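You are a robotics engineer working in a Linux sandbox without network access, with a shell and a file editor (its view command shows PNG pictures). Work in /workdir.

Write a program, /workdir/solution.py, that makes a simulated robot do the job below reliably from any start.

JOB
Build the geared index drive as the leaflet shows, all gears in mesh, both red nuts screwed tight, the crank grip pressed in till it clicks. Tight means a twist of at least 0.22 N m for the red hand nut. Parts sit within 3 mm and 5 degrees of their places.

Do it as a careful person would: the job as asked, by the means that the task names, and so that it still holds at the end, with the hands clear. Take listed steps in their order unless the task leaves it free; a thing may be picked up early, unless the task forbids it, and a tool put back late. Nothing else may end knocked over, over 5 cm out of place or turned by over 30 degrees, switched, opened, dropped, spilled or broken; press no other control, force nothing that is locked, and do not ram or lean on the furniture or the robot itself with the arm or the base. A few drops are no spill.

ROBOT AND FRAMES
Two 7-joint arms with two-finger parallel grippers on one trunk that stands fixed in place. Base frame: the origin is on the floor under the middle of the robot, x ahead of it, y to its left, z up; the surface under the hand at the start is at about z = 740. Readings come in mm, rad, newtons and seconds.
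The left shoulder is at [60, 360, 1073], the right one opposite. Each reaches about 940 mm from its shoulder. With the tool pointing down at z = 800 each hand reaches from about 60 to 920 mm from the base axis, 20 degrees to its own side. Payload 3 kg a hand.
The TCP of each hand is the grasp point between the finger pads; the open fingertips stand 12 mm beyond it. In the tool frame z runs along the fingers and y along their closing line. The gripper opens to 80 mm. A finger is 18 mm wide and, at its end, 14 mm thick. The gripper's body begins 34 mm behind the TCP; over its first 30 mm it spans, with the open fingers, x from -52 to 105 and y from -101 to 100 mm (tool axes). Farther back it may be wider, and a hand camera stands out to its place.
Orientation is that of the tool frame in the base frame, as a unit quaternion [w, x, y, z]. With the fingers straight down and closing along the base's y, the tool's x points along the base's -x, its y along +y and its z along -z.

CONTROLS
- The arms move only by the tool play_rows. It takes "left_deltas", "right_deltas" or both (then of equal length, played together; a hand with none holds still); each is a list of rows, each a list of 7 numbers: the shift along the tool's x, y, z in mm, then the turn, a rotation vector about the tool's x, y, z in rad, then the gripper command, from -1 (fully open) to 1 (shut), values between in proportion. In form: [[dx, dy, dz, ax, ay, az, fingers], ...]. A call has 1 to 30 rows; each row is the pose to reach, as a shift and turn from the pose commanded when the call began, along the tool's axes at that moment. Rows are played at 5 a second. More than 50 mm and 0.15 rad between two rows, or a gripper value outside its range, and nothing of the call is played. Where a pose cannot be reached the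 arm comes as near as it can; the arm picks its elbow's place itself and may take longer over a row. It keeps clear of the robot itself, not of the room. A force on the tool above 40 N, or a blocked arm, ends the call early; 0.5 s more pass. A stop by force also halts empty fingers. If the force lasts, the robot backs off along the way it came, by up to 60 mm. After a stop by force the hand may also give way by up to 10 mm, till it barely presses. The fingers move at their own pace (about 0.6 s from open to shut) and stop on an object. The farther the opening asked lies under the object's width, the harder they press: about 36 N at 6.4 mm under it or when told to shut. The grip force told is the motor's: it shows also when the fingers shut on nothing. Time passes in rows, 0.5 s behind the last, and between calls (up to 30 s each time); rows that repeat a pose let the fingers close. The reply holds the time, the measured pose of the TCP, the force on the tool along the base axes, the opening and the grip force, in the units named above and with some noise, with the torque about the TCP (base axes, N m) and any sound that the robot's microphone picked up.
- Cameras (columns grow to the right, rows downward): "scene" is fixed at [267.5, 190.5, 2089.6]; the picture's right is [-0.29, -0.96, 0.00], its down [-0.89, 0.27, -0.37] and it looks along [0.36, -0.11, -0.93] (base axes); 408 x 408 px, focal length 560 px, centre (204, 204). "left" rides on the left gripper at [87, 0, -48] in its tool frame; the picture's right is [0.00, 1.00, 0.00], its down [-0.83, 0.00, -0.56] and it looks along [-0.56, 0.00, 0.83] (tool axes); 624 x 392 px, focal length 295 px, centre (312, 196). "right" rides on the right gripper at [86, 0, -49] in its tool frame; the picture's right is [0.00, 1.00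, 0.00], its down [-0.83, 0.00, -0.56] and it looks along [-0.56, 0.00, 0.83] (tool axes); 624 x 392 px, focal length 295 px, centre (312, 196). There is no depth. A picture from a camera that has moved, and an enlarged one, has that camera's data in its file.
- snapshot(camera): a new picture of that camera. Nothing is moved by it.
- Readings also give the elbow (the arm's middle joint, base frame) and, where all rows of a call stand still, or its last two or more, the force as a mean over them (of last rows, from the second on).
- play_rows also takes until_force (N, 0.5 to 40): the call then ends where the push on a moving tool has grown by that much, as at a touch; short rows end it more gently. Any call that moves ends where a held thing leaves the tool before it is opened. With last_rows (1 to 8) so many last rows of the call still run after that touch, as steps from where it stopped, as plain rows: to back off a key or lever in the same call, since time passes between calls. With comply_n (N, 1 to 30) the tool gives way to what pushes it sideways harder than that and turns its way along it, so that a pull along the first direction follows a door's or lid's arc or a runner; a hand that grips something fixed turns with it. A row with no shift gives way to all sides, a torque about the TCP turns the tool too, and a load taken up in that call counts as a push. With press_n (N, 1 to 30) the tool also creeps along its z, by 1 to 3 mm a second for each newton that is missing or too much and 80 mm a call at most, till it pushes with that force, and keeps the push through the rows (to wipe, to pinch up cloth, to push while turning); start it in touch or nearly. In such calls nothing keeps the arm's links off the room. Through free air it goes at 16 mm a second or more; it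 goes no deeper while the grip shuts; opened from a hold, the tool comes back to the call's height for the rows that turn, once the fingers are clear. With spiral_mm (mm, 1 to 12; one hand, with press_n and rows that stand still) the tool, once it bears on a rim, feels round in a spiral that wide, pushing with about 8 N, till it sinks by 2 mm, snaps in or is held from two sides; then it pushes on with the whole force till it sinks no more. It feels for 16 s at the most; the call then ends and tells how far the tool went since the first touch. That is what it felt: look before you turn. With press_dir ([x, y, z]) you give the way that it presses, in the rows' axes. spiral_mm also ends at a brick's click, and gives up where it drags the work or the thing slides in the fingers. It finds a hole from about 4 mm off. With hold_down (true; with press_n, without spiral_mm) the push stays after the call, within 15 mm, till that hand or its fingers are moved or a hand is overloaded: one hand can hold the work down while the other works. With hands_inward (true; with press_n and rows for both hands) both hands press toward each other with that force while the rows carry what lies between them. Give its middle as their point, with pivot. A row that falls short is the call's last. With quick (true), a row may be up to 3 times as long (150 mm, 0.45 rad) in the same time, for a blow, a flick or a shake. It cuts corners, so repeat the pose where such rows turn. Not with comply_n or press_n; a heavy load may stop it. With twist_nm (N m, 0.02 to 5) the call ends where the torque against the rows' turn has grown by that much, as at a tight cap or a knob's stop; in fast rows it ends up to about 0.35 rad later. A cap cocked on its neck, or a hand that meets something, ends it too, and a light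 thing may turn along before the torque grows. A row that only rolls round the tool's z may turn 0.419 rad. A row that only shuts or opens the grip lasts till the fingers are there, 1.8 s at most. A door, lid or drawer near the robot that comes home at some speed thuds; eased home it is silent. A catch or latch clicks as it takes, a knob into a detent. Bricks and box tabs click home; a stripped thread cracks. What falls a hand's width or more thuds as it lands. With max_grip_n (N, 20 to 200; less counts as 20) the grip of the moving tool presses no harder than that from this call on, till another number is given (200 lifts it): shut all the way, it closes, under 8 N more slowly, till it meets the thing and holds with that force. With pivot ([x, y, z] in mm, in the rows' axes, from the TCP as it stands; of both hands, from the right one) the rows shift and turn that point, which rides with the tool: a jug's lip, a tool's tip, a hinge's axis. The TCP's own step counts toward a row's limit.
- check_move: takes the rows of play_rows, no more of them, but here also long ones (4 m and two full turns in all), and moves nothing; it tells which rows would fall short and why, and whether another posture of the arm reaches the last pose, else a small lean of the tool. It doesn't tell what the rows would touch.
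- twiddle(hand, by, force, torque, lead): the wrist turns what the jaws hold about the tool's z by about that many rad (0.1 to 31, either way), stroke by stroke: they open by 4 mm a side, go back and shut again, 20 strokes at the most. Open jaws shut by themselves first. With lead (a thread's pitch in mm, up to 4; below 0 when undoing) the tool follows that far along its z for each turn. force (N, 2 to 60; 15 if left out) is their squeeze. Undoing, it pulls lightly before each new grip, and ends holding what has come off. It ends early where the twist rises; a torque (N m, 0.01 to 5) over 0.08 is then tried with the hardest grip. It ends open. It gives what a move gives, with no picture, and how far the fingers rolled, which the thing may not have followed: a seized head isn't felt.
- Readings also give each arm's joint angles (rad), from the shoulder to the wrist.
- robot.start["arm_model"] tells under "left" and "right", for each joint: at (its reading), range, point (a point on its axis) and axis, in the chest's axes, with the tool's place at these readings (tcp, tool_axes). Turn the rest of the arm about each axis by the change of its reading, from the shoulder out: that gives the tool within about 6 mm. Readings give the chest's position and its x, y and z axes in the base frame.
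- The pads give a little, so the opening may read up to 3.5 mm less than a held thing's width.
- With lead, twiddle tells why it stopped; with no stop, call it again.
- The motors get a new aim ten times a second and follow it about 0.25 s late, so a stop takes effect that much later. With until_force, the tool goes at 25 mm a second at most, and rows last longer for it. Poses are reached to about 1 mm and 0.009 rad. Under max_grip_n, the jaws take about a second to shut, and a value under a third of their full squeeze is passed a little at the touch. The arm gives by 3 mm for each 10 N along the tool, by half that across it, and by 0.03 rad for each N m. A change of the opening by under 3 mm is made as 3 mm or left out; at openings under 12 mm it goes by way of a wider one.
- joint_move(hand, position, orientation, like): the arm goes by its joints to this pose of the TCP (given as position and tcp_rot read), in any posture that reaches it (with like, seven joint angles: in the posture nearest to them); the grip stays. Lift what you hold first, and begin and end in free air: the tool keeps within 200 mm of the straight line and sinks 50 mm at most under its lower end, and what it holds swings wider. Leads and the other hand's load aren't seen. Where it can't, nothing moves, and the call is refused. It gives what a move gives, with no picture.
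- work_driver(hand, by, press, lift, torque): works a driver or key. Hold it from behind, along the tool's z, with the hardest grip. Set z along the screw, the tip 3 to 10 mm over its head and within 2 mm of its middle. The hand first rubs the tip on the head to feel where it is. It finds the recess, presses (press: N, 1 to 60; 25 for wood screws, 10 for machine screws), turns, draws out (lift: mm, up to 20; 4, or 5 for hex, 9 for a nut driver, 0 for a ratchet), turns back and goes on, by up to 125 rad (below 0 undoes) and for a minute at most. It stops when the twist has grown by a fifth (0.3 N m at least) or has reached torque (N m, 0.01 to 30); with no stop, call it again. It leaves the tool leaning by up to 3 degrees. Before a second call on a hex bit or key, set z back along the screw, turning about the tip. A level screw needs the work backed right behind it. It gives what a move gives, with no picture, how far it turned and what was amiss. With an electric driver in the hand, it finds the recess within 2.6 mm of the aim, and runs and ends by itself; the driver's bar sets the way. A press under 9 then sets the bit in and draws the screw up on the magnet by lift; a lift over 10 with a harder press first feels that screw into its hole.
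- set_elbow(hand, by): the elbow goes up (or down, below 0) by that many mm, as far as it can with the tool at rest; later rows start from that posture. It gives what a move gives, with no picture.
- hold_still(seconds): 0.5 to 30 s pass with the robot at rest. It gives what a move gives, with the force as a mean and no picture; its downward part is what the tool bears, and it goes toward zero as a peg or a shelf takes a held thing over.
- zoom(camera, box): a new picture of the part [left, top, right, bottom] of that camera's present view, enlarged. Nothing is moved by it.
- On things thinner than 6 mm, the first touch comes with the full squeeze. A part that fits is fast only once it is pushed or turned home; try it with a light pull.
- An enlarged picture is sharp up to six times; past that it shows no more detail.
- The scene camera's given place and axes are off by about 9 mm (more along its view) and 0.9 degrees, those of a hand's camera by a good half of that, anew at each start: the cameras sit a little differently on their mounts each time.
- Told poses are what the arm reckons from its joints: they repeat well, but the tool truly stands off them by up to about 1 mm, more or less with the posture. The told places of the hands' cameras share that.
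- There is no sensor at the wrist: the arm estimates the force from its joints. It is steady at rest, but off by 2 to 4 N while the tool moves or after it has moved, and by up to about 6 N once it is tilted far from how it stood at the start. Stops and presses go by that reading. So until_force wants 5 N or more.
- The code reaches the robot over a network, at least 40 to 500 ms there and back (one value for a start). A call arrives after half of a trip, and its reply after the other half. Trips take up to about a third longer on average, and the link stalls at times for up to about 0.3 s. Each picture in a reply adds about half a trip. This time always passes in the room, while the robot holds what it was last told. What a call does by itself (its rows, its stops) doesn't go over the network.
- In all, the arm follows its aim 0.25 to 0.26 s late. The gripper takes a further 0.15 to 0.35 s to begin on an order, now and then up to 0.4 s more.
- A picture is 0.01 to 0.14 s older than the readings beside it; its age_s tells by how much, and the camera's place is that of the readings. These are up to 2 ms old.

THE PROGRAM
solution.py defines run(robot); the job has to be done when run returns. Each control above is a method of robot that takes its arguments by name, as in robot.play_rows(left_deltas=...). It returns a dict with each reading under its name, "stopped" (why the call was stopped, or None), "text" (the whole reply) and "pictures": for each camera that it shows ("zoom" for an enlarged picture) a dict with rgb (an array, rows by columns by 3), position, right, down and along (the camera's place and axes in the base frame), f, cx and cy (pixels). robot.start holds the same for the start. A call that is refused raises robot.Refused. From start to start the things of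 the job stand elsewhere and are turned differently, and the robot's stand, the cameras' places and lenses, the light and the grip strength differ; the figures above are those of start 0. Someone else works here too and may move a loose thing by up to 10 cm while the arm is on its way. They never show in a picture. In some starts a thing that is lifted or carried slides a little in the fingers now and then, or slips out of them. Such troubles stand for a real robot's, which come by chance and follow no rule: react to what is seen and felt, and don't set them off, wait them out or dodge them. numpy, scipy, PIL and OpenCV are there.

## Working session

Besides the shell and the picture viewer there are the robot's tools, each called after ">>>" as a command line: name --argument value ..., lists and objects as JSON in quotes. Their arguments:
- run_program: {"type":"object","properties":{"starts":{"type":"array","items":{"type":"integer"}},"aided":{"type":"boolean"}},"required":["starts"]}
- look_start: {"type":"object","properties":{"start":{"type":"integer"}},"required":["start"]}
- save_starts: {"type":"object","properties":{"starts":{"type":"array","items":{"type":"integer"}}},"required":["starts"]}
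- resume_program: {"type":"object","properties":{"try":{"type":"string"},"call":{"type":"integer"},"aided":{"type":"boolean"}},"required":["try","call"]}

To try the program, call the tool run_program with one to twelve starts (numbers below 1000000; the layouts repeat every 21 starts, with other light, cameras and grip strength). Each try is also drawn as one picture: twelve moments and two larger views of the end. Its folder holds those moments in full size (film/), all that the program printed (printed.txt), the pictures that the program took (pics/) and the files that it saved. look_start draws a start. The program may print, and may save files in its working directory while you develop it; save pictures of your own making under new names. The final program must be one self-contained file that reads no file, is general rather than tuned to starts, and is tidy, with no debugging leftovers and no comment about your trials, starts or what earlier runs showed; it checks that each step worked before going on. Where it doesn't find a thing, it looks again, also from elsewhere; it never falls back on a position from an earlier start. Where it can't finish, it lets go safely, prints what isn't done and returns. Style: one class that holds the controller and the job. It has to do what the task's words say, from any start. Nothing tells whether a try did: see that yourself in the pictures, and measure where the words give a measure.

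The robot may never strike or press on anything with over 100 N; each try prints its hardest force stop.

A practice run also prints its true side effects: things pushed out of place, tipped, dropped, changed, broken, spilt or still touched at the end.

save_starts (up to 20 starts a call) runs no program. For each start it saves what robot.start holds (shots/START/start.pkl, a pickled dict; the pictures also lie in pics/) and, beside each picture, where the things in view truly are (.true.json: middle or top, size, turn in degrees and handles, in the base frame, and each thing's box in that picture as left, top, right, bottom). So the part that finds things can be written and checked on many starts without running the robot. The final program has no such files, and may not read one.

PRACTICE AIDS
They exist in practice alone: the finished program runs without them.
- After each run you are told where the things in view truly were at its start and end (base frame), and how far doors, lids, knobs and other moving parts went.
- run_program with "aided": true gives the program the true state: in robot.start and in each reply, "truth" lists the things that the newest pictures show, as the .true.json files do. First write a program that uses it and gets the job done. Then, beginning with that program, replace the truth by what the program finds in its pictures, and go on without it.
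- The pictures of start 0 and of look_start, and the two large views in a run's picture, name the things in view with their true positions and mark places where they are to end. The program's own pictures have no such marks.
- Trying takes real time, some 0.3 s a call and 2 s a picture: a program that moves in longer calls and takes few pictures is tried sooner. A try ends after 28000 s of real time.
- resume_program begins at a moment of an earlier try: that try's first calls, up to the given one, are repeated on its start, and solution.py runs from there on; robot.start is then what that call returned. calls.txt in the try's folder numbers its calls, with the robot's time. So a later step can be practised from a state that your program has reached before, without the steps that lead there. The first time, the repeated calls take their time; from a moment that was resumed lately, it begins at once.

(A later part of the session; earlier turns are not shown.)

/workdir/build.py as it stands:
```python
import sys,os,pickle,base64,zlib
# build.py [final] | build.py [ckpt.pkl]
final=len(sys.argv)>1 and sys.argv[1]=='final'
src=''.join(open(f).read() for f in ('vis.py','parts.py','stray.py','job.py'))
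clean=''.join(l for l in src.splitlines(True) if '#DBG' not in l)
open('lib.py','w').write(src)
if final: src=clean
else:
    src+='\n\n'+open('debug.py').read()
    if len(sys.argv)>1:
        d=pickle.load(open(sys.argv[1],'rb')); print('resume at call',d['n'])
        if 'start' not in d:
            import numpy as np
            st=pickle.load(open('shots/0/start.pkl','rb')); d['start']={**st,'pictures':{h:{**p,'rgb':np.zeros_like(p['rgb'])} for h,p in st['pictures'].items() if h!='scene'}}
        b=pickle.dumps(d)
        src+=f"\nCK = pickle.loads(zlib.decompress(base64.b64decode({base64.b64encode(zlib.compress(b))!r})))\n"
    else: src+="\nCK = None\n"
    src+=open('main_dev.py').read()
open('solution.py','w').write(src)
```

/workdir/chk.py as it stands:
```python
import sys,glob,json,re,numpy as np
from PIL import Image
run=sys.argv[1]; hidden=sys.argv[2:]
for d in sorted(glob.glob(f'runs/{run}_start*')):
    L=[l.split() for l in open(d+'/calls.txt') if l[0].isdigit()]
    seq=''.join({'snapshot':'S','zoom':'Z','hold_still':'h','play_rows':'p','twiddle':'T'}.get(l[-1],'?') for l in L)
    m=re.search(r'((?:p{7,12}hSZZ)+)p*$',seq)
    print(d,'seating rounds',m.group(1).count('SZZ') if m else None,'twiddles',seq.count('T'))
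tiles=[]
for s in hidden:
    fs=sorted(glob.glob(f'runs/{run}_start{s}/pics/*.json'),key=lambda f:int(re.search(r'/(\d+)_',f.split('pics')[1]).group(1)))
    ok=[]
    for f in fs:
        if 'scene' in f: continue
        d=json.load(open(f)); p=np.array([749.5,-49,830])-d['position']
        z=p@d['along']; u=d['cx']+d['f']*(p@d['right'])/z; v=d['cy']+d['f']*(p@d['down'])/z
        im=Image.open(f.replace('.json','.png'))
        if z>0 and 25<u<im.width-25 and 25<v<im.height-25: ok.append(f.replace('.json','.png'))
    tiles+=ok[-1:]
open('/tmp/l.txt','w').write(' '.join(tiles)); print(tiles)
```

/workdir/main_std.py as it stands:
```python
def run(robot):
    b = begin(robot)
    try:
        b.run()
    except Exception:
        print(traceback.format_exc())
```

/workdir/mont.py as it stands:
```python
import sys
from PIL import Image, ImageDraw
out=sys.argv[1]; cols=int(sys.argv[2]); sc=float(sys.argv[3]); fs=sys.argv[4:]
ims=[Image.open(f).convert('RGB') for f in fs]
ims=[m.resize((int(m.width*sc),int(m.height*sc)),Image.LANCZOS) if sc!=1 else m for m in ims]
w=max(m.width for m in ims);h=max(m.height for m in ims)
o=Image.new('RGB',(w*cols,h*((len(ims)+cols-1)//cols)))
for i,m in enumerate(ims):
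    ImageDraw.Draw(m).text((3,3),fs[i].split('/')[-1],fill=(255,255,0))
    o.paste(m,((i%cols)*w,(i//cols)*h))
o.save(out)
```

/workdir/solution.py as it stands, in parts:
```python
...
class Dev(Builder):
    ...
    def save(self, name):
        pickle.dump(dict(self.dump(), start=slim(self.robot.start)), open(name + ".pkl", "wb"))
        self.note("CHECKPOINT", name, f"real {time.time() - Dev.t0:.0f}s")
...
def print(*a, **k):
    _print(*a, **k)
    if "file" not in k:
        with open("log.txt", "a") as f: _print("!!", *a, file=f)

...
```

```bash
cd /workdir; cp final_v2.py solution.py; grep -E "bridge|slide|dragged|!!" runs/037_start4214/log.txt | cut -c1-200
```

```text
[74 1113s]  spot bridge [((0.95), ([835., 270., 740.])), ((0.79), ([835., 271., 740.])), ((0.77), ([835., 271., 740.])), ((0.7), ([830., 281., 740.])), ((0.55), ([856., 207., 740.])), ((0.51), ([808.,
[74 1113s]  bridge at <834.8 270.5 740.3 yaw -71.7 lean 0.0> False 1.99
[74 1113s]  slide left <838.0 271.5 766.9 yaw 18.3 lean 156.0> to <834.8 290.5 740.3 yaw -71.7 lean 0.0>
[78 1151s] o001 relocate bridge 0.94 <834.7 270.3 740.1 yaw -71.4 lean 0.0>
[81 1158s]  dragged <839.1 289.5 766.8 yaw 18.4 lean 155.6> [1.1, -3.8, 8.9]
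[84 1161s] o002 relocate bridge 0.93 <836.6 282.2 740.2 yaw -71.3 lean 0.0>
[84 1161s]  bridge now at <836.6 282.2 740.2 yaw -71.3 lean 0.0> True
[84 1161s]  direct bridge 6.86 left 0 <836.6 282.2 754.4 yaw 108.7 lean 180.0>
[87 1167s] o003 relocate bridge 0.82 <837.0 282.0 740.5 yaw -71.4 lean 0.0>
[102 1194s] o005 hold bridge 0.75 <749.9 66.3 850.2 yaw -90.2 lean 0.3> moved [-0.66  0.25  0.79] [-0.05  0.2   0.08] width 27.00
[112 1207s] o006 fitted bridge 0.87 <749.8 67.5 802.8 yaw -90.3 lean 0.0> local <2.5 20.1 44.6 yaw -0.1 lean 0.0> 1
!! Trouble: the nut slipped out of the fingers
```

View /workdir/runs/037_start4214/film.png

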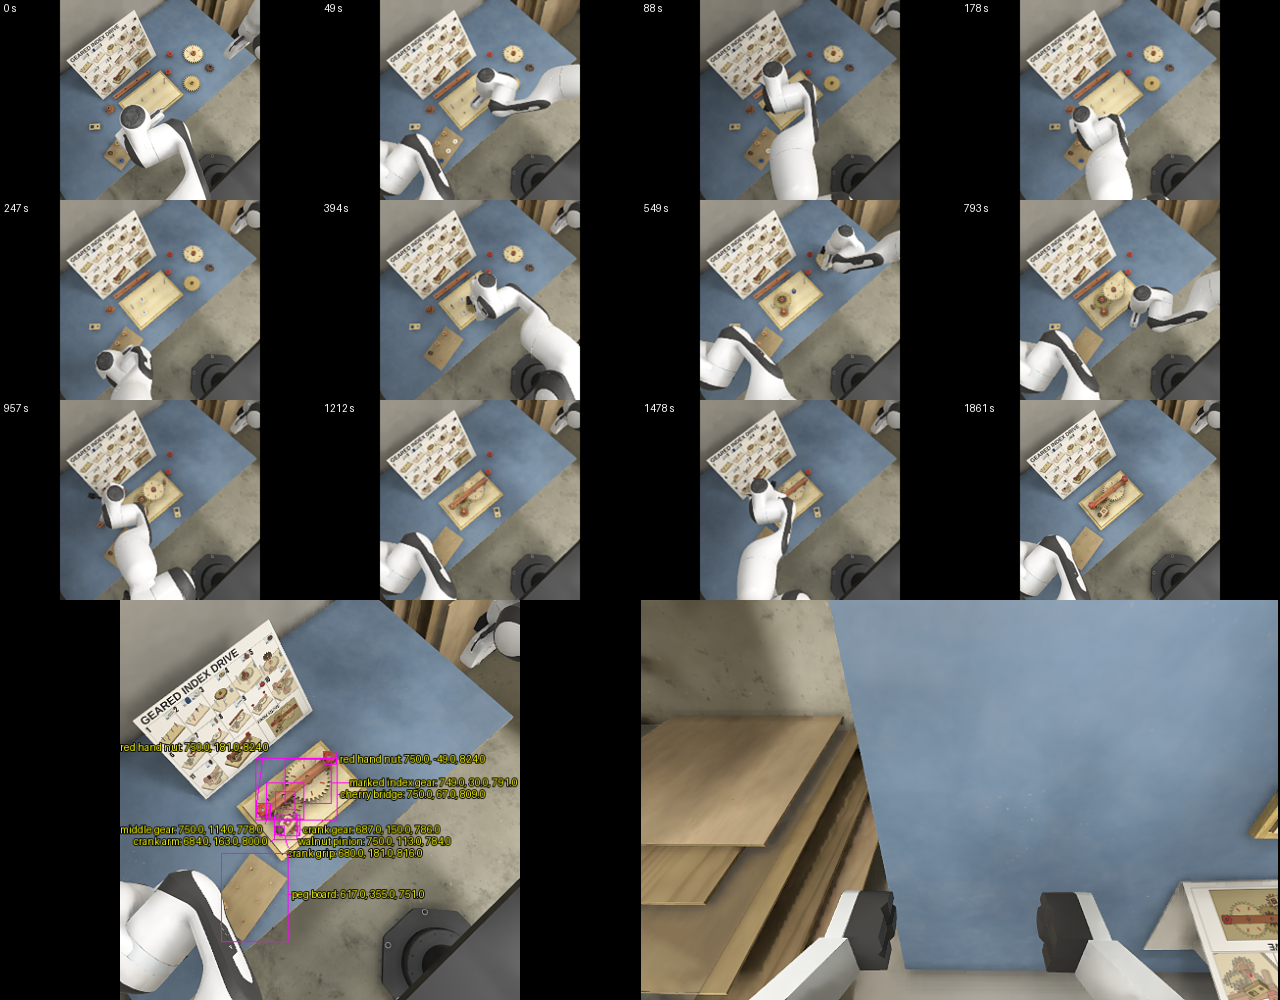

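```bash
cd /workdir && cp main_std.py main_dev.py && cp job.py job_v9.py && python build.py final && cp solution.py final_v3.py && diff final_v2.py final_v3.py; awk 'length>120' solution.py | wc -l; python -c "import solution; print('ok')"; grep -c -E "DBG|self\.note|checkpoint|open\(" solution.py
```

```text
861a862
>         self.slid_from = []
1691c1692,1695
<         """The shortest way to slide the bridge to where it can be taken by its middle: hand, hold and poses."""
---
>         """The shortest way to slide the bridge to where it can be taken by its middle: hand, hold and poses.
> 
>         The fingertips can turn it only as it slides, and a slide that leaves it where it was calls for a longer one.
>         """
1703a1708,1709
>         least = 10 + 25 * sum(norm((pose - start)[:2, 3]) < 8 for pose in self.slid_from)
>         shifts = [(x, y, turn) for x, y, turn in shifts if np.hypot(x, y) >= max(least, 400 * abs(turn))]
1736a1743
>         self.slid_from.append(part.pose)
0
ok
0
```

>>> run_program --starts '[6300,6301,6302,6303,6304,6305,6306,6307,6308,6309,6310,6314]'

```text
start 6300: the program ran to its end; ended at 1395 s after 602 calls; force stops 0; side effects: none; picture: runs/038_start6300/film.png
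truly, at the start (base frame, mm): short white spacer middle [655.0, 321.0, 753.0], turned -73.0 degrees; short white spacer middle [637.0, 378.0, 753.0], turned -73.0 degrees; tall blue spacer middle [620.0, 436.0, 759.0], turned -73.0 degrees; middle gear middle [644.0, -158.0, 752.0], turned -103.0 degrees; crank gear middle [895.0, 293.0, 760.0], turned -98.0 degrees; walnut pinion middle [648.0, -308.0, 746.0], turned -109.0 degrees; marked index gear middle [796.0, -334.0, 752.0], turned -88.0 degrees; beech pillar middle [717.0, 339.0, 771.0], turned -73.0 degrees; beech pillar middle [700.0, 397.0, 771.0], turned -73.0 degrees; cherry bridge middle [861.0, 22.0, 746.0], turned -91.0 degrees; crank arm middle [848.0, 401.0, 746.0], turned -87.0 degrees; red hand nut middle [765.0, -174.0, 749.0], turned -60.0 degrees; red hand nut middle [828.0, -178.0, 749.0], turned -69.0 degrees; crank grip middle [683.0, 454.0, 771.0], turned -73.0 degrees; peg board middle [668.0, 390.0, 751.0], turned -73.0 degrees; drive base middle [730.0, 70.0, 785.0], turned -90.0 degrees
truly, at the end (base frame, mm): middle gear middle [750.0, 114.0, 778.0], turned -180.0 degrees; crank gear middle [687.0, 151.0, 786.0], turned -75.0 degrees; walnut pinion middle [750.0, 114.0, 784.0], turned -90.0 degrees; marked index gear middle [749.0, 30.0, 791.0], turned -84.0 degrees; beech pillar middle [750.0, 181.0, 780.0], turned -80.0 degrees; beech pillar middle [750.0, -49.0, 780.0], turned -159.0 degrees; cherry bridge middle [750.0, 67.0, 809.0], turned -90.0 degrees; crank arm middle [684.0, 163.0, 800.0], turned 105.0 degrees; red hand nut middle [749.0, -49.0, 824.0], turned -110.0 degrees; red hand nut middle [750.0, 181.0, 824.0], turned -52.0 degrees; crank grip middle [679.0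, 180.0, 817.0], turned -101.0 degrees; peg board middle [668.0, 390.0, 751.0], turned -73.0 degrees
Trouble: the crank gear slipped out of the fingers
Trouble: the pinion slipped out of the fingers
The drive is built.

start 6301: the program ran to its end; ended at 1584 s after 673 calls; force stops 0; side effects: none; picture: runs/038_start6301/film.png
truly, at the start (base frame, mm): short white spacer middle [564.0, 281.0, 753.0], turned -95.0 degrees; short white spacer middle [569.0, 341.0, 753.0], turned -95.0 degrees; tall blue spacer middle [574.0, 401.0, 759.0], turned -95.0 degrees; middle gear middle [680.0, -161.0, 752.0], turned -79.0 degrees; crank gear middle [823.0, 317.0, 760.0], turned -86.0 degrees; walnut pinion middle [575.0, -316.0, 746.0], turned -94.0 degrees; marked index gear middle [811.0, -330.0, 752.0], turned -109.0 degrees; beech pillar middle [628.0, 276.0, 771.0], turned -95.0 degrees; beech pillar middle [633.0, 336.0, 771.0], turned -95.0 degrees; cherry bridge middle [865.0, 87.0, 746.0], turned -91.0 degrees; crank arm middle [761.0, 431.0, 746.0], turned -73.0 degrees; red hand nut middle [819.0, -124.0, 749.0], turned -72.0 degrees; red hand nut middle [801.0, -212.0, 749.0], turned -72.0 degrees; crank grip middle [638.0, 395.0, 771.0], turned -95.0 degrees; peg board middle [601.0, 341.0, 751.0], turned -95.0 degrees; drive base middle [730.0, 70.0, 785.0], turned -90.0 degrees
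truly, at the end (base frame, mm): middle gear middle [750.0, 114.0, 778.0], turned 90.0 degrees; crank gear middle [688.0, 150.0, 786.0], turned -76.0 degrees; walnut pinion middle [750.0, 113.0, 784.0], turned -90.0 degrees; marked index gear middle [750.0, 30.0, 791.0], turned -84.0 degrees; beech pillar middle [750.0, -49.0, 780.0], turned -129.0 degrees; beech pillar middle [750.0, 181.0, 780.0], turned -109.0 degrees; cherry bridge middle [750.0, 66.0, 809.0], turned -90.0 degrees; crank arm middle [684.0, 163.0, 800.0], turned 104.0 degrees; red hand nut middle [750.0, 181.0, 824.0], turned -52.0 degrees; red hand nut middle [750.0, -49.0, 824.0], turned -57.0 degrees; crank grip middle [680.0, 180.0, 816.0], turned -111.0 degrees; peg board middle [601.0, 341.0, 751.0], turned -95.0 degrees
Trouble: the index gear slipped out of the fingers
Trouble: the bridge slipped out of the fingers
Trouble: the bridge didn't go down
The drive is built.

start 6302: the program ran to its end; ended at 1256 s after 570 calls; force stops 0; side effects: none; picture: runs/038_start6302/film.png
truly, at the start (base frame, mm): short white spacer middle [588.0, 330.0, 753.0], turned -102.0 degrees; short white spacer middle [600.0, 389.0, 753.0], turned -102.0 degrees; tall blue spacer middle [612.0, 448.0, 759.0], turned -102.0 degrees; middle gear middle [608.0, -163.0, 752.0], turned -63.0 degrees; crank gear middle [787.0, 275.0, 760.0], turned -81.0 degrees; walnut pinion middle [636.0, -332.0, 746.0], turned -84.0 degrees; marked index gear middle [836.0, -289.0, 752.0], turned -101.0 degrees; beech pillar middle [652.0, 317.0, 771.0], turned -102.0 degrees; beech pillar middle [664.0, 376.0, 771.0], turned -102.0 degrees; cherry bridge middle [877.0, 42.0, 746.0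], turned -87.0 degrees; crank arm middle [891.0, 386.0, 746.0], turned -100.0 degrees; red hand nut middle [717.0, -158.0, 749.0], turned -79.0 degrees; red hand nut middle [802.0, -146.0, 749.0], turned -128.0 degrees; crank grip middle [676.0, 434.0, 771.0], turned -102.0 degrees; drive base middle [730.0, 70.0, 785.0], turned -90.0 degrees; peg board middle [632.0, 385.0, 751.0], turned -102.0 degrees
truly, at the end (base frame, mm): middle gear middle [749.0, 114.0, 778.0], turned -89.0 degrees; crank gear middle [687.0, 150.0, 786.0], turned -75.0 degrees; walnut pinion middle [750.0, 114.0, 784.0], turned 1.0 degrees; marked index gear middle [749.0, 30.0, 791.0], turned -84.0 degrees; beech pillar middle [749.0, -49.0, 780.0], turned 158.0 degrees; beech pillar middle [749.0, 181.0, 780.0], turned -126.0 degrees; cherry bridge middle [749.0, 67.0, 809.0], turned -90.0 degrees; crank arm middle [683.0, 163.0, 800.0], turned 105.0 degrees; red hand nut middle [749.0, 181.0, 824.0], turned -113.0 degrees; red hand nut middle [749.0, -49.0, 824.0], turned -58.0 degrees; crank grip middle [679.0, 180.0, 817.0], turned -111.0 degrees; peg board middle [632.0, 385.0, 751.0], turned -102.0 degrees
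The drive is built.

start 6303: the program ran to its end; ended at 1592 s after 610 calls; force stops 0; side effects: none; picture: runs/038_start6303/film.png
truly, at the start (base frame, mm): short white spacer middle [594.0, 294.0, 753.0], turned -83.0 degrees; short white spacer middle [587.0, 353.0, 753.0], turned -83.0 degrees; tall blue spacer middle [580.0, 413.0, 759.0], turned -83.0 degrees; middle gear middle [685.0, -179.0, 752.0], turned -91.0 degrees; crank gear middle [795.0, 288.0, 760.0], turned -106.0 degrees; walnut pinion middle [684.0, -321.0, 746.0], turned -97.0 degrees; marked index gear middle [847.0, -305.0, 752.0], turned -79.0 degrees; beech pillar middle [659.0, 301.0, 771.0], turned -83.0 degrees; beech pillar middle [652.0, 361.0, 771.0], turned -83.0 degrees; cherry bridge middle [877.0, 82.0, 746.0], turned -82.0 degrees; crank arm middle [832.0, 421.0, 746.0], turned -104.0 degrees; red hand nut middle [864.0, -97.0, 749.0], turned -93.0 degrees; red hand nut middle [781.0, -158.0, 749.0], turned -91.0 degrees; crank grip middle [645.0, 421.0, 771.0], turned -83.0 degrees; peg board middle [619.0, 360.0, 751.0], turned -83.0 degrees; drive base middle [730.0, 70.0, 785.0], turned -90.0 degrees
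truly, at the end (base frame, mm): middle gear middle [749.0, 114.0, 778.0], turned -90.0 degrees; crank gear middle [687.0, 150.0, 786.0], turned -78.0 degrees; walnut pinion middle [749.0, 114.0, 784.0], turned -90.0 degrees; marked index gear middle [749.0, 30.0, 791.0], turned -24.0 degrees; beech pillar middle [749.0, 180.0, 780.0], turned -83.0 degrees; beech pillar middle [749.0, -49.0, 780.0], turned -158.0 degrees; cherry bridge middle [749.0, 66.0, 809.0], turned -90.0 degrees; crank arm middle [684.0, 163.0, 800.0], turned 102.0 degrees; red hand nut middle [749.0, 181.0, 824.0], turned 63.0 degrees; red hand nut middle [749.0, -49.0, 824.0], turned 2.0 degrees; crank grip middle [680.0, 180.0, 816.0], turned -100.0 degrees; peg board middle [619.0, 360.0, 751.0], turned -83.0 degrees
The drive is built.

start 6304: the program ran to its end; ended at 1298 s after 572 calls; force stops 0; side effects: none; picture: runs/038_start6304/film.png
truly, at the start (base frame, mm): short white spacer middle [598.0, 309.0, 753.0], turned -94.0 degrees; short white spacer middle [603.0, 369.0, 753.0], turned -94.0 degrees; tall blue spacer middle [607.0, 429.0, 759.0], turned -94.0 degrees; middle gear middle [619.0, -166.0, 752.0], turned -48.0 degrees; crank gear middle [846.0, 312.0, 760.0], turned -63.0 degrees; walnut pinion middle [661.0, -315.0, 746.0], turned -78.0 degrees; marked index gear middle [834.0, -331.0, 752.0], turned -63.0 degrees; beech pillar middle [663.0, 304.0, 771.0], turned -94.0 degrees; beech pillar middle [667.0, 364.0, 771.0], turned -94.0 degrees; cherry bridge middle [865.0, 25.0, 746.0], turned -96.0 degrees; crank arm middle [814.0, 427.0, 746.0], turned -104.0 degrees; red hand nut middle [792.0, -119.0, 749.0], turned -78.0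 degrees; red hand nut middle [861.0, -144.0, 749.0], turned -102.0 degrees; crank grip middle [672.0, 424.0, 771.0], turned -94.0 degrees; drive base middle [730.0, 70.0, 785.0], turned -90.0 degrees; peg board middle [635.0, 369.0, 751.0], turned -94.0 degrees
truly, at the end (base frame, mm): middle gear middle [750.0, 114.0, 778.0], turned -90.0 degrees; crank gear middle [687.0, 150.0, 786.0], turned -76.0 degrees; walnut pinion middle [750.0, 114.0, 784.0], turned -90.0 degrees; marked index gear middle [750.0, 30.0, 791.0], turned -24.0 degrees; beech pillar middle [749.0, 181.0, 780.0], turned -110.0 degrees; beech pillar middle [750.0, -49.0, 780.0], turned -170.0 degrees; cherry bridge middle [750.0, 66.0, 809.0], turned -90.0 degrees; crank arm middle [684.0, 163.0, 800.0], turned 104.0 degrees; red hand nut middle [750.0, -49.0, 824.0], turned -176.0 degrees; red hand nut middle [750.0, 181.0, 824.0], turned -119.0 degrees; crank grip middle [680.0, 180.0, 817.0], turned -109.0 degrees; peg board middle [635.0, 369.0, 751.0], turned -94.0 degrees
Trouble: the index gear didn't go down
The drive is built.

start 6305: the program ran to its end; ended at 1257 s after 591 calls; force stops 0; side effects: none; picture: runs/038_start6305/film.png
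truly, at the start (base frame, mm): short white spacer middle [606.0, 324.0, 753.0], turned -101.0 degrees; short white spacer middle [617.0, 383.0, 753.0], turned -101.0 degrees; tall blue spacer middle [628.0, 442.0, 759.0], turned -101.0 degrees; middle gear middle [618.0, -171.0, 752.0], turned -53.0 degrees; crank gear middle [799.0, 283.0, 760.0], turned -101.0 degrees; walnut pinion middle [713.0, -350.0, 746.0], turned -42.0 degrees; marked index gear middle [845.0, -309.0, 752.0], turned -85.0 degrees; beech pillar middle [670.0, 312.0, 771.0], turned -101.0 degrees; beech pillar middle [681.0, 371.0, 771.0], turned -101.0 degrees; cherry bridge middle [868.0, 36.0, 746.0], turned -90.0 degrees; crank arm middle [771.0, 413.0, 746.0], turned -78.0 degrees; red hand nut middle [725.0, -175.0, 749.0], turned -74.0 degrees; red hand nut middle [865.0, -134.0, 749.0], turned -60.0 degrees; crank grip middle [692.0, 430.0, 771.0], turned -101.0 degrees; peg board middle [650.0, 379.0, 751.0], turned -101.0 degrees; drive base middle [730.0, 70.0, 785.0], turned -90.0 degrees
truly, at the end (base frame, mm): middle gear middle [749.0, 114.0, 778.0], turned -90.0 degrees; crank gear middle [687.0, 150.0, 786.0], turned -165.0 degrees; walnut pinion middle [749.0, 113.0, 784.0], turned 0.0 degrees; marked index gear middle [749.0, 30.0, 791.0], turned -84.0 degrees; beech pillar middle [749.0, 181.0, 780.0], turned -101.0 degrees; beech pillar middle [749.0, -49.0, 780.0], turned 169.0 degrees; cherry bridge middle [749.0, 66.0, 809.0], turned -90.0 degrees; crank arm middle [683.0, 163.0, 800.0], turned 105.0 degrees; red hand nut middle [749.0, 181.0, 824.0], turned -114.0 degrees; crank grip middle [679.0, 180.0, 817.0], turned -113.0 degrees; peg board middle [650.0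, 379.0, 751.0], turned -101.0 degrees
The drive is built.

start 6306: the program ran to its end; ended at 1382 s after 606 calls; force stops 0; side effects: none; picture: runs/038_start6306/film.png
truly, at the start (base frame, mm): short white spacer middle [667.0, 274.0, 753.0], turned -79.0 degrees; short white spacer middle [655.0, 333.0, 753.0], turned -79.0 degrees; tall blue spacer middle [644.0, 392.0, 759.0], turned -79.0 degrees; middle gear middle [673.0, -153.0, 752.0], turned -99.0 degrees; crank gear middle [820.0, 312.0, 760.0], turned -88.0 degrees; walnut pinion middle [668.0, -305.0, 746.0], turned -69.0 degrees; marked index gear middle [818.0, -328.0, 752.0], turned -111.0 degrees; beech pillar middle [731.0, 287.0, 771.0], turned -79.0 degrees; beech pillar middle [719.0, 346.0, 771.0], turned -79.0 degrees; cherry bridge middle [896.0, 157.0, 746.0], turned -85.0 degrees; crank arm middle [826.0, 405.0, 746.0], turned -116.0 degrees; red hand nut middle [810.0, -194.0, 749.0], turned -122.0 degrees; red hand nut middle [888.0, -95.0, 749.0], turned -68.0 degrees; crank grip middle [707.0, 404.0, 771.0], turned -79.0 degrees; drive base middle [730.0, 70.0, 785.0], turned -90.0 degrees; peg board middle [687.0, 342.0, 751.0], turned -79.0 degrees
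truly, at the end (base frame, mm): middle gear middle [749.0, 114.0, 778.0], turned 0.0 degrees; crank gear middle [687.0, 150.0, 786.0], turned -75.0 degrees; walnut pinion middle [749.0, 114.0, 784.0], turned -90.0 degrees; marked index gear middle [749.0, 30.0, 791.0], turned -84.0 degrees; beech pillar middle [749.0, 181.0, 780.0], turned -81.0 degrees; beech pillar middle [749.0, -49.0, 780.0], turned -167.0 degrees; cherry bridge middle [749.0, 66.0, 809.0], turned -90.0 degrees; crank arm middle [683.0, 163.0, 800.0], turned 105.0 degrees; red hand nut middle [749.0, -49.0, 824.0], turned -119.0 degrees; red hand nut middle [749.0, 181.0, 824.0], turned 66.0 degrees; crank grip middle [679.0, 180.0, 816.0], turned -94.0 degrees; peg board middle [687.0, 341.0, 751.0], turned -79.0 degrees
Trouble: the middle gear slipped out of the fingers
Trouble: the crank grip slipped out of the fingers
The drive is built.

start 6307: the program ran to its end; ended at 1209 s after 578 calls; force stops 0; side effects: none; picture: runs/038_start6307/film.png
truly, at the start (base frame, mm): short white spacer middle [564.0, 279.0, 753.0], turned -94.0 degrees; short white spacer middle [568.0, 339.0, 753.0], turned -94.0 degrees; tall blue spacer middle [573.0, 399.0, 759.0], turned -94.0 degrees; middle gear middle [679.0, -174.0, 752.0], turned -76.0 degrees; crank gear middle [748.0, 309.0, 760.0], turned -107.0 degrees; walnut pinion middle [604.0, -296.0, 746.0], turned -110.0 degrees; marked index gear middle [833.0, -307.0, 752.0], turned -87.0 degrees; beech pillar middle [629.0, 274.0, 771.0], turned -94.0 degrees; beech pillar middle [633.0, 334.0, 771.0], turned -94.0 degrees; cherry bridge middle [880.0, 57.0, 746.0], turned -99.0 degrees; crank arm middle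 [777.0, 411.0, 746.0], turned -104.0 degrees; red hand nut middle [781.0, -160.0, 749.0], turned -87.0 degrees; red hand nut middle [874.0, -136.0, 749.0], turned -94.0 degrees; crank grip middle [637.0, 394.0, 771.0], turned -94.0 degrees; peg board middle [601.0, 339.0, 751.0], turned -94.0 degrees; drive base middle [730.0, 70.0, 785.0], turned -90.0 degrees
truly, at the end (base frame, mm): middle gear middle [749.0, 114.0, 778.0], turned 91.0 degrees; crank gear middle [687.0, 150.0, 786.0], turned -78.0 degrees; walnut pinion middle [749.0, 114.0, 784.0], turned -89.0 degrees; marked index gear middle [749.0, 30.0, 791.0], turned -84.0 degrees; beech pillar middle [750.0, -49.0, 780.0], turned -169.0 degrees; beech pillar middle [749.0, 181.0, 780.0], turned -109.0 degrees; cherry bridge middle [749.0, 65.0, 809.0], turned -90.0 degrees; crank arm middle [684.0, 163.0, 800.0], turned 102.0 degrees; red hand nut middle [749.0, -49.0, 824.0], turned -56.0 degrees; red hand nut middle [749.0, 181.0, 824.0], turned -117.0 degrees; crank grip middle [680.0, 180.0, 816.0], turned -111.0 degrees; peg board middle [601.0, 339.0, 751.0], turned -94.0 degrees
The drive is built.

start 6308: the program ran to its end; ended at 1262 s after 559 calls; force stops 0; side effects: none; picture: runs/038_start6308/film.png
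truly, at the start (base frame, mm): short white spacer middle [617.0, 318.0, 753.0], turned -77.0 degrees; short white spacer middle [603.0, 376.0, 753.0], turned -77.0 degrees; tall blue spacer middle [589.0, 435.0, 759.0], turned -77.0 degrees; middle gear middle [653.0, -199.0, 752.0], turned -82.0 degrees; crank gear middle [829.0, 291.0, 760.0], turned -89.0 degrees; walnut pinion middle [696.0, -347.0, 746.0], turned -85.0 degrees; marked index gear middle [810.0, -310.0, 752.0], turned -86.0 degrees; beech pillar middle [680.0, 333.0, 771.0], turned -77.0 degrees; beech pillar middle [666.0, 391.0, 771.0], turned -77.0 degrees; cherry bridge middle [896.0, 81.0, 746.0], turned -98.0 degrees; crank arm middle [932.0, 321.0, 746.0], turned -69.0 degrees; red hand nut middle [820.0, -181.0, 749.0], turned -83.0 degrees; red hand nut middle [744.0, -195.0, 749.0], turned -89.0 degrees; crank grip middle [652.0, 450.0, 771.0], turned -77.0 degrees; drive base middle [730.0, 70.0, 785.0], turned -90.0 degrees; peg board middle [634.0, 386.0, 751.0], turned -77.0 degrees
truly, at the end (base frame, mm): middle gear middle [750.0, 114.0, 778.0], turned 90.0 degrees; crank gear middle [688.0, 150.0, 786.0], turned -78.0 degrees; walnut pinion middle [750.0, 113.0, 784.0], turned -90.0 degrees; marked index gear middle [750.0, 30.0, 791.0], turned -84.0 degrees; beech pillar middle [750.0, 181.0, 780.0], turned -80.0 degrees; beech pillar middle [750.0, -49.0, 780.0], turned -141.0 degrees; cherry bridge middle [750.0, 66.0, 809.0], turned -90.0 degrees; crank arm middle [685.0, 163.0, 800.0], turned 102.0 degrees; red hand nut middle [750.0, -49.0, 824.0], turned -117.0 degrees; red hand nut middle [750.0, 181.0, 824.0], turned -122.0 degrees; crank grip middle [681.0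, 180.0, 816.0], turned -107.0 degrees; peg board middle [634.0, 387.0, 751.0], turned -77.0 degrees
The drive is built.

start 6309: the program ran to its end; ended at 1377 s after 652 calls; force stops 0; side effects: none; picture: runs/038_start6309/film.png
truly, at the start (base frame, mm): short white spacer middle [627.0, 318.0, 753.0], turned -85.0 degrees; short white spacer middle [622.0, 378.0, 753.0], turned -85.0 degrees; tall blue spacer middle [617.0, 438.0, 759.0], turned -85.0 degrees; middle gear middle [684.0, -169.0, 752.0], turned -83.0 degrees; crank gear middle [888.0, 295.0, 760.0], turned -72.0 degrees; walnut pinion middle [687.0, -317.0, 746.0], turned -97.0 degrees; marked index gear middle [826.0, -282.0, 752.0], turned -89.0 degrees; beech pillar middle [692.0, 323.0, 771.0], turned -85.0 degrees; beech pillar middle [687.0, 383.0, 771.0], turned -85.0 degrees; cherry bridge middle [865.0, 97.0, 746.0], turned -83.0 degrees; crank arm middle [788.0, 356.0, 746.0], turned -114.0 degrees; red hand nut middle [856.0, -96.0, 749.0], turned -72.0 degrees; red hand nut middle [827.0, -172.0, 749.0], turned -85.0 degrees; crank grip middle [682.0, 443.0, 771.0], turned -85.0 degrees; peg board middle [654.0, 383.0, 751.0], turned -85.0 degrees; drive base middle [730.0, 70.0, 785.0], turned -90.0 degrees
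truly, at the end (base frame, mm): middle gear middle [750.0, 114.0, 778.0], turned 91.0 degrees; crank gear middle [687.0, 150.0, 786.0], turned -75.0 degrees; walnut pinion middle [750.0, 114.0, 784.0], turned -89.0 degrees; marked index gear middle [750.0, 30.0, 791.0], turned -24.0 degrees; beech pillar middle [749.0, 181.0, 780.0], turned -100.0 degrees; beech pillar middle [750.0, -49.0, 780.0], turned -159.0 degrees; cherry bridge middle [750.0, 66.0, 809.0], turned -90.0 degrees; crank arm middle [684.0, 163.0, 800.0], turned 105.0 degrees; red hand nut middle [749.0, 181.0, 824.0], turned -112.0 degrees; crank grip middle [679.0, 180.0, 817.0], turned -92.0 degrees; peg board middle [654.0, 383.0, 751.0], turned -85.0 degrees
Trouble: the pinion isn't where it was seen
Trouble: the crank arm can't be fitted as it is held
The drive is built.

start 6310: the program ran to its end; ended at 1521 s after 591 calls; force stops 0; side effects: none; picture: runs/038_start6310/film.png
truly, at the start (base frame, mm): short white spacer middle [668.0, 274.0, 753.0], turned -87.0 degrees; short white spacer middle [665.0, 334.0, 753.0], turned -87.0 degrees; tall blue spacer middle [661.0, 394.0, 759.0], turned -87.0 degrees; middle gear middle [660.0, -148.0, 752.0], turned -90.0 degrees; crank gear middle [874.0, 225.0, 760.0], turned -64.0 degrees; walnut pinion middle [640.0, -265.0, 746.0], turned -72.0 degrees; marked index gear middle [855.0, -301.0, 752.0], turned -83.0 degrees; beech pillar middle [733.0, 277.0, 771.0], turned -87.0 degrees; beech pillar middle [729.0, 337.0, 771.0], turned -87.0 degrees; cherry bridge middle [863.0, 38.0, 746.0], turned -85.0 degrees; crank arm middle [808.0, 411.0, 746.0], turned -90.0 degrees; red hand nut middle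 [819.0, -170.0, 749.0], turned -105.0 degrees; red hand nut middle [749.0, -115.0, 749.0], turned -76.0 degrees; crank grip middle [726.0, 397.0, 771.0], turned -87.0 degrees; peg board middle [697.0, 338.0, 751.0], turned -87.0 degrees; drive base middle [730.0, 70.0, 785.0], turned -90.0 degrees
truly, at the end (base frame, mm): middle gear middle [749.0, 114.0, 778.0], turned -180.0 degrees; crank gear middle [687.0, 150.0, 786.0], turned -77.0 degrees; walnut pinion middle [749.0, 114.0, 784.0], turned -90.0 degrees; marked index gear middle [749.0, 30.0, 791.0], turned -84.0 degrees; beech pillar middle [749.0, 181.0, 780.0], turned -72.0 degrees; beech pillar middle [749.0, -49.0, 780.0], turned -176.0 degrees; cherry bridge middle [749.0, 66.0, 809.0], turned -90.0 degrees; crank arm middle [684.0, 163.0, 800.0], turned 103.0 degrees; red hand nut middle [749.0, -49.0, 824.0], turned -117.0 degrees; red hand nut middle [749.0, 181.0, 824.0], turned -179.0 degrees; crank grip middle [680.0, 180.0, 816.0], turned -98.0 degrees; peg board middle [697.0, 339.0, 751.0], turned -87.0 degrees
Trouble: the pinion slipped out of the fingers
The drive is built.

start 6314: the program ran to its end; ended at 1407 s after 591 calls; force stops 0; side effects: none; picture: runs/038_start6314/film.png
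truly, at the start (base frame, mm): short white spacer middle [601.0, 286.0, 753.0], turned -75.0 degrees; short white spacer middle [586.0, 344.0, 753.0], turned -75.0 degrees; tall blue spacer middle [571.0, 402.0, 759.0], turned -75.0 degrees; middle gear middle [648.0, -172.0, 752.0], turned -76.0 degrees; crank gear middle [835.0, 285.0, 760.0], turned -52.0 degrees; walnut pinion middle [652.0, -324.0, 746.0], turned -68.0 degrees; marked index gear middle [784.0, -314.0, 752.0], turned -97.0 degrees; beech pillar middle [664.0, 302.0, 771.0], turned -75.0 degrees; beech pillar middle [649.0, 360.0, 771.0], turned -75.0 degrees; cherry bridge middle [874.0, 96.0, 746.0], turned -90.0 degrees; crank arm middle [810.0, 407.0, 746.0], turned -127.0 degrees; red hand nut middle [792.0, -113.0, 749.0], turned -91.0 degrees; red hand nut middle [875.0, -202.0, 749.0], turned -66.0 degrees; crank grip middle [634.0, 418.0, 771.0], turned -75.0 degrees; peg board middle [617.0, 354.0, 751.0], turned -75.0 degrees; drive base middle [730.0, 70.0, 785.0], turned -90.0 degrees
truly, at the end (base frame, mm): middle gear middle [749.0, 114.0, 778.0], turned 90.0 degrees; crank gear middle [687.0, 150.0, 786.0], turned -75.0 degrees; walnut pinion middle [749.0, 114.0, 784.0], turned -90.0 degrees; marked index gear middle [749.0, 30.0, 791.0], turned -84.0 degrees; beech pillar middle [749.0, 181.0, 780.0], turned -97.0 degrees; beech pillar middle [749.0, -49.0, 780.0], turned -177.0 degrees; cherry bridge middle [749.0, 66.0, 809.0], turned -90.0 degrees; crank arm middle [683.0, 163.0, 800.0], turned 105.0 degrees; red hand nut middle [749.0, -49.0, 824.0], turned -177.0 degrees; red hand nut middle [749.0, 181.0, 824.0], turned -52.0 degrees; crank grip middle [679.0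, 180.0, 817.0], turned -89.0 degrees; peg board middle [617.0, 354.0, 751.0], turned -75.0 degrees
Trouble: the index gear didn't go down
The drive is built.
```

```bash
cd /workdir && cmp solution.py final_v3.py && echo same && python chk.py 038 6305 6309 && python mont.py /tmp/m3.png 2 1.0 $(cat /tmp/l.txt) && python - <<'E'
import glob,re
from PIL import Image,ImageDraw
ds=sorted(glob.glob('/workdir/runs/038_start*'))
o=Image.new('RGB',(4*400,3*400)); o2=Image.new('RGB',(3*520,4*327))
for k,d in enumerate(ds):
    f=sorted(glob.glob(d+'/film/*.png'))[-1]; im=Image.open(f).convert('RGB'); s=im.width/408
    im=im.crop([int(v*s) for v in (95,115,275,295)]).resize((400,400),Image.BICUBIC); ImageDraw.Draw(im).text((4,4),d[-4:],fill='yellow'); o.paste(im,(k%4*400,k//4*400))
    f=sorted(glob.glob(d+'/pics/*_left.png'),key=lambda f:int(f.split('/')[-1].split('_')[0]))[-1]
    im=Image.open(f).convert('RGB').resize((520,327),Image.LANCZOS); ImageDraw.Draw(im).text((4,4),d[-4:],fill='yellow'); o2.paste(im,(k%3*520,k//3*327))
o.save('/tmp/m4.png'); o2.save('/tmp/m5.png')
E
```

```text
same
runs/038_start6300 seating rounds 2 twiddles 6
runs/038_start6301 seating rounds 1 twiddles 6
runs/038_start6302 seating rounds 2 twiddles 6
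runs/038_start6303 seating rounds 1 twiddles 6
runs/038_start6304 seating rounds 1 twiddles 6
runs/038_start6305 seating rounds 2 twiddles 6
runs/038_start6306 seating rounds 1 twiddles 6
runs/038_start6307 seating rounds 3 twiddles 6
runs/038_start6308 seating rounds 1 twiddles 6
runs/038_start6309 seating rounds 2 twiddles 6
runs/038_start6310 seating rounds 2 twiddles 6
runs/038_start6314 seating rounds 2 twiddles 6
['runs/038_start6305/pics/562_zoom.png', 'runs/038_start6309/pics/596_zoom.png']
```

View /tmp/m4.png

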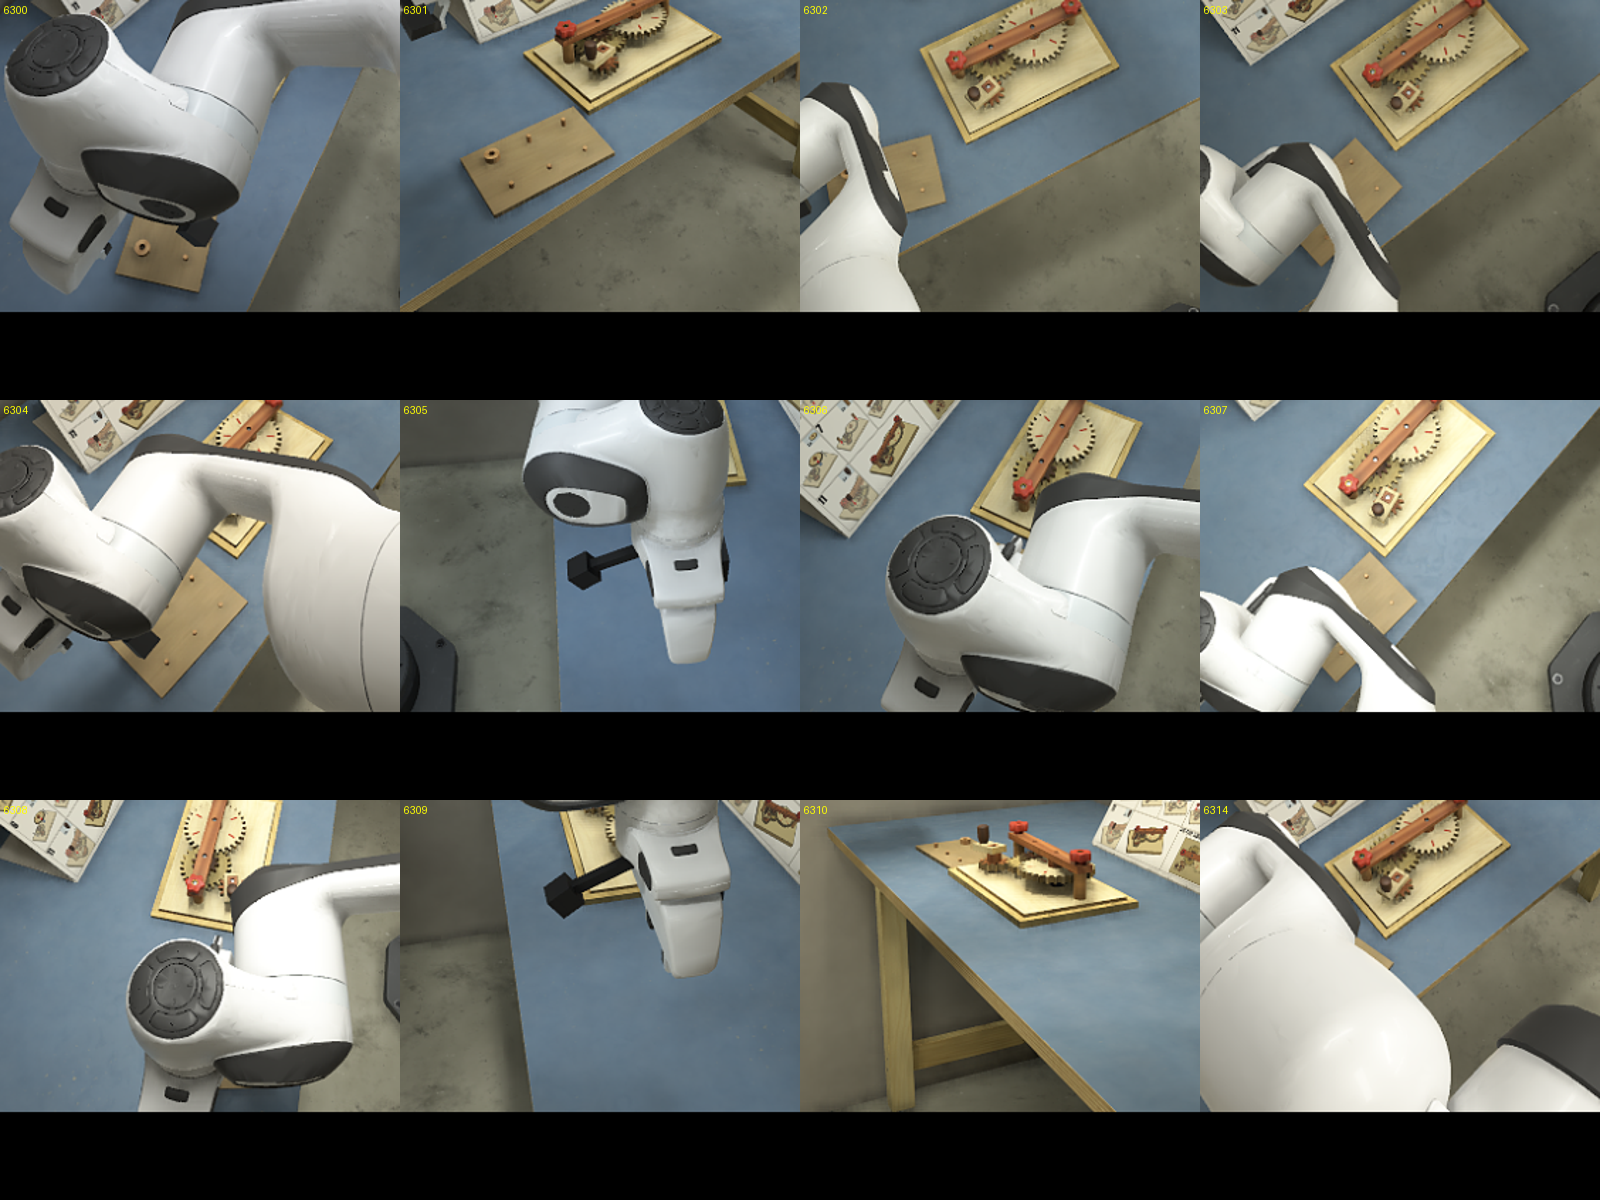

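View /tmp/m5.png

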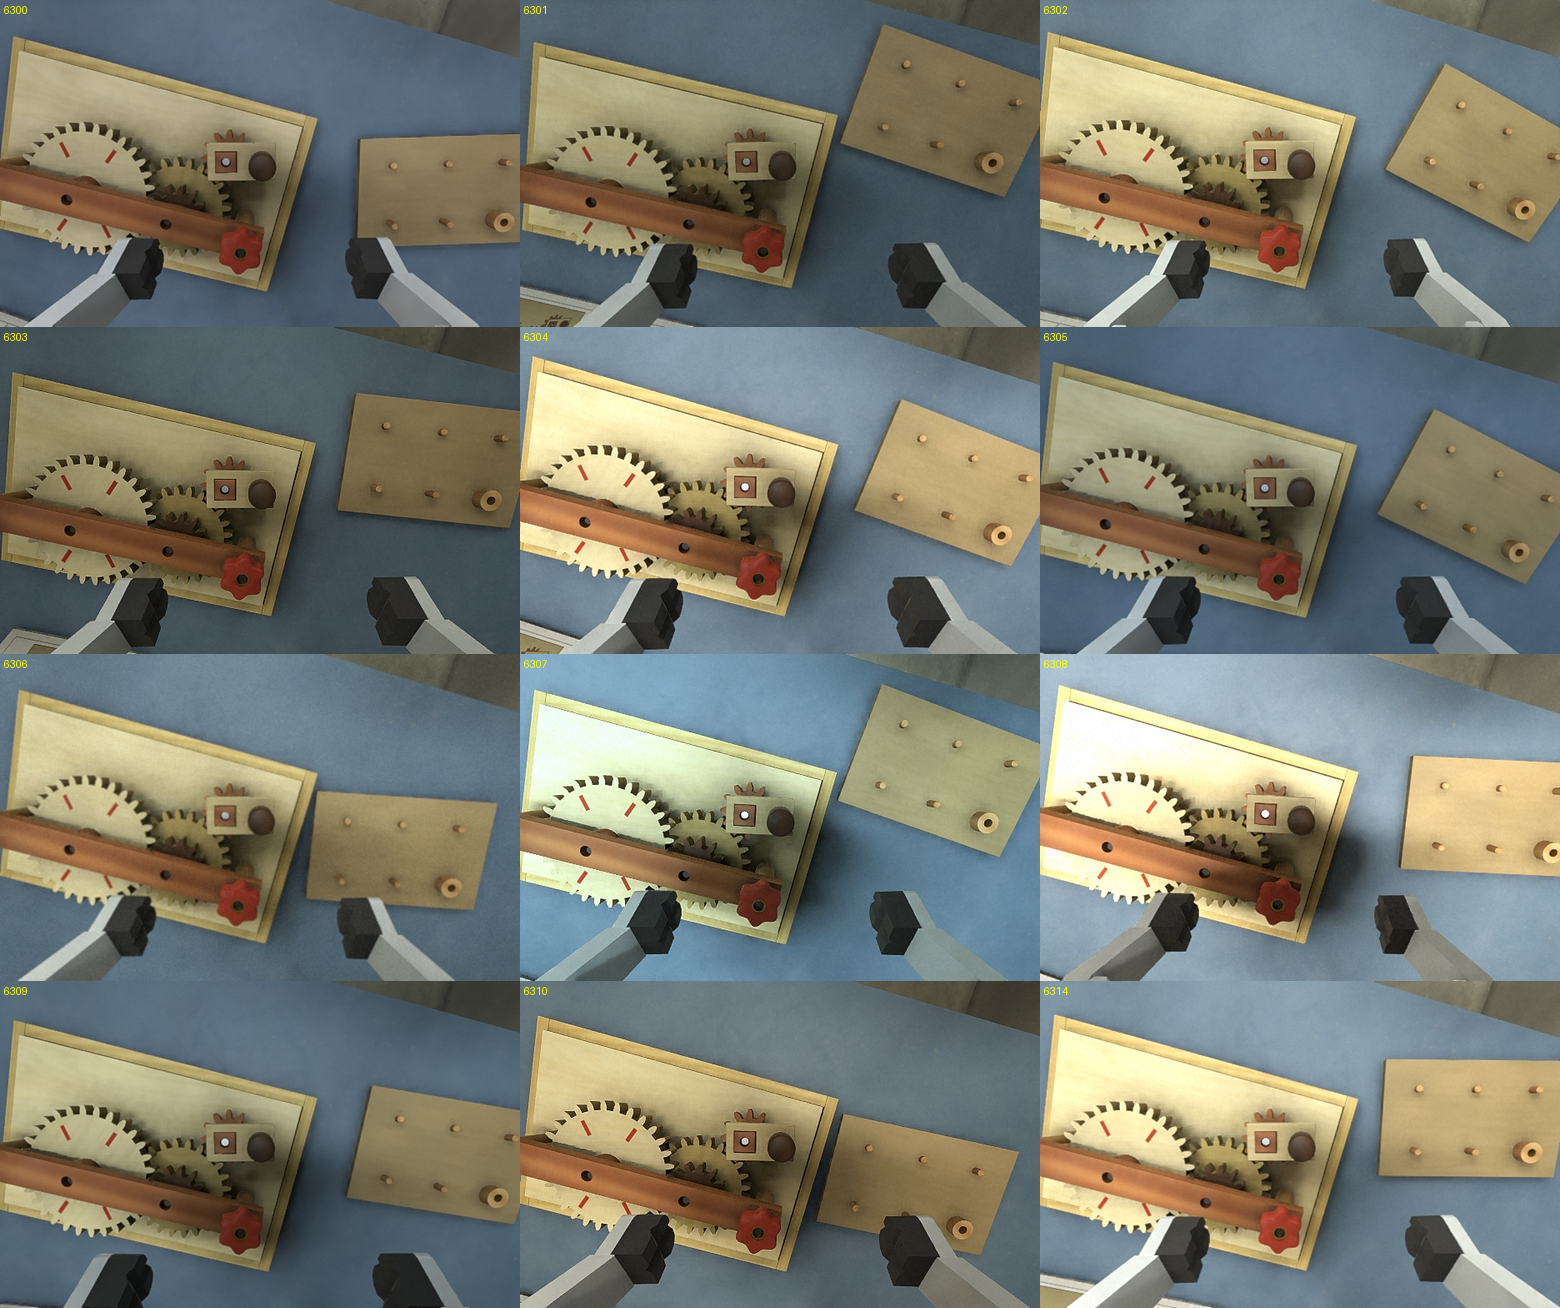

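View /tmp/m3.png

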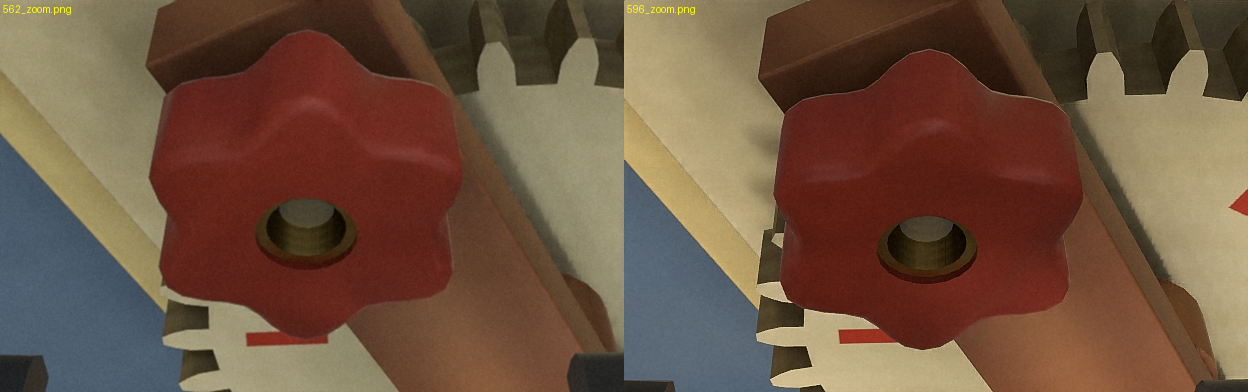

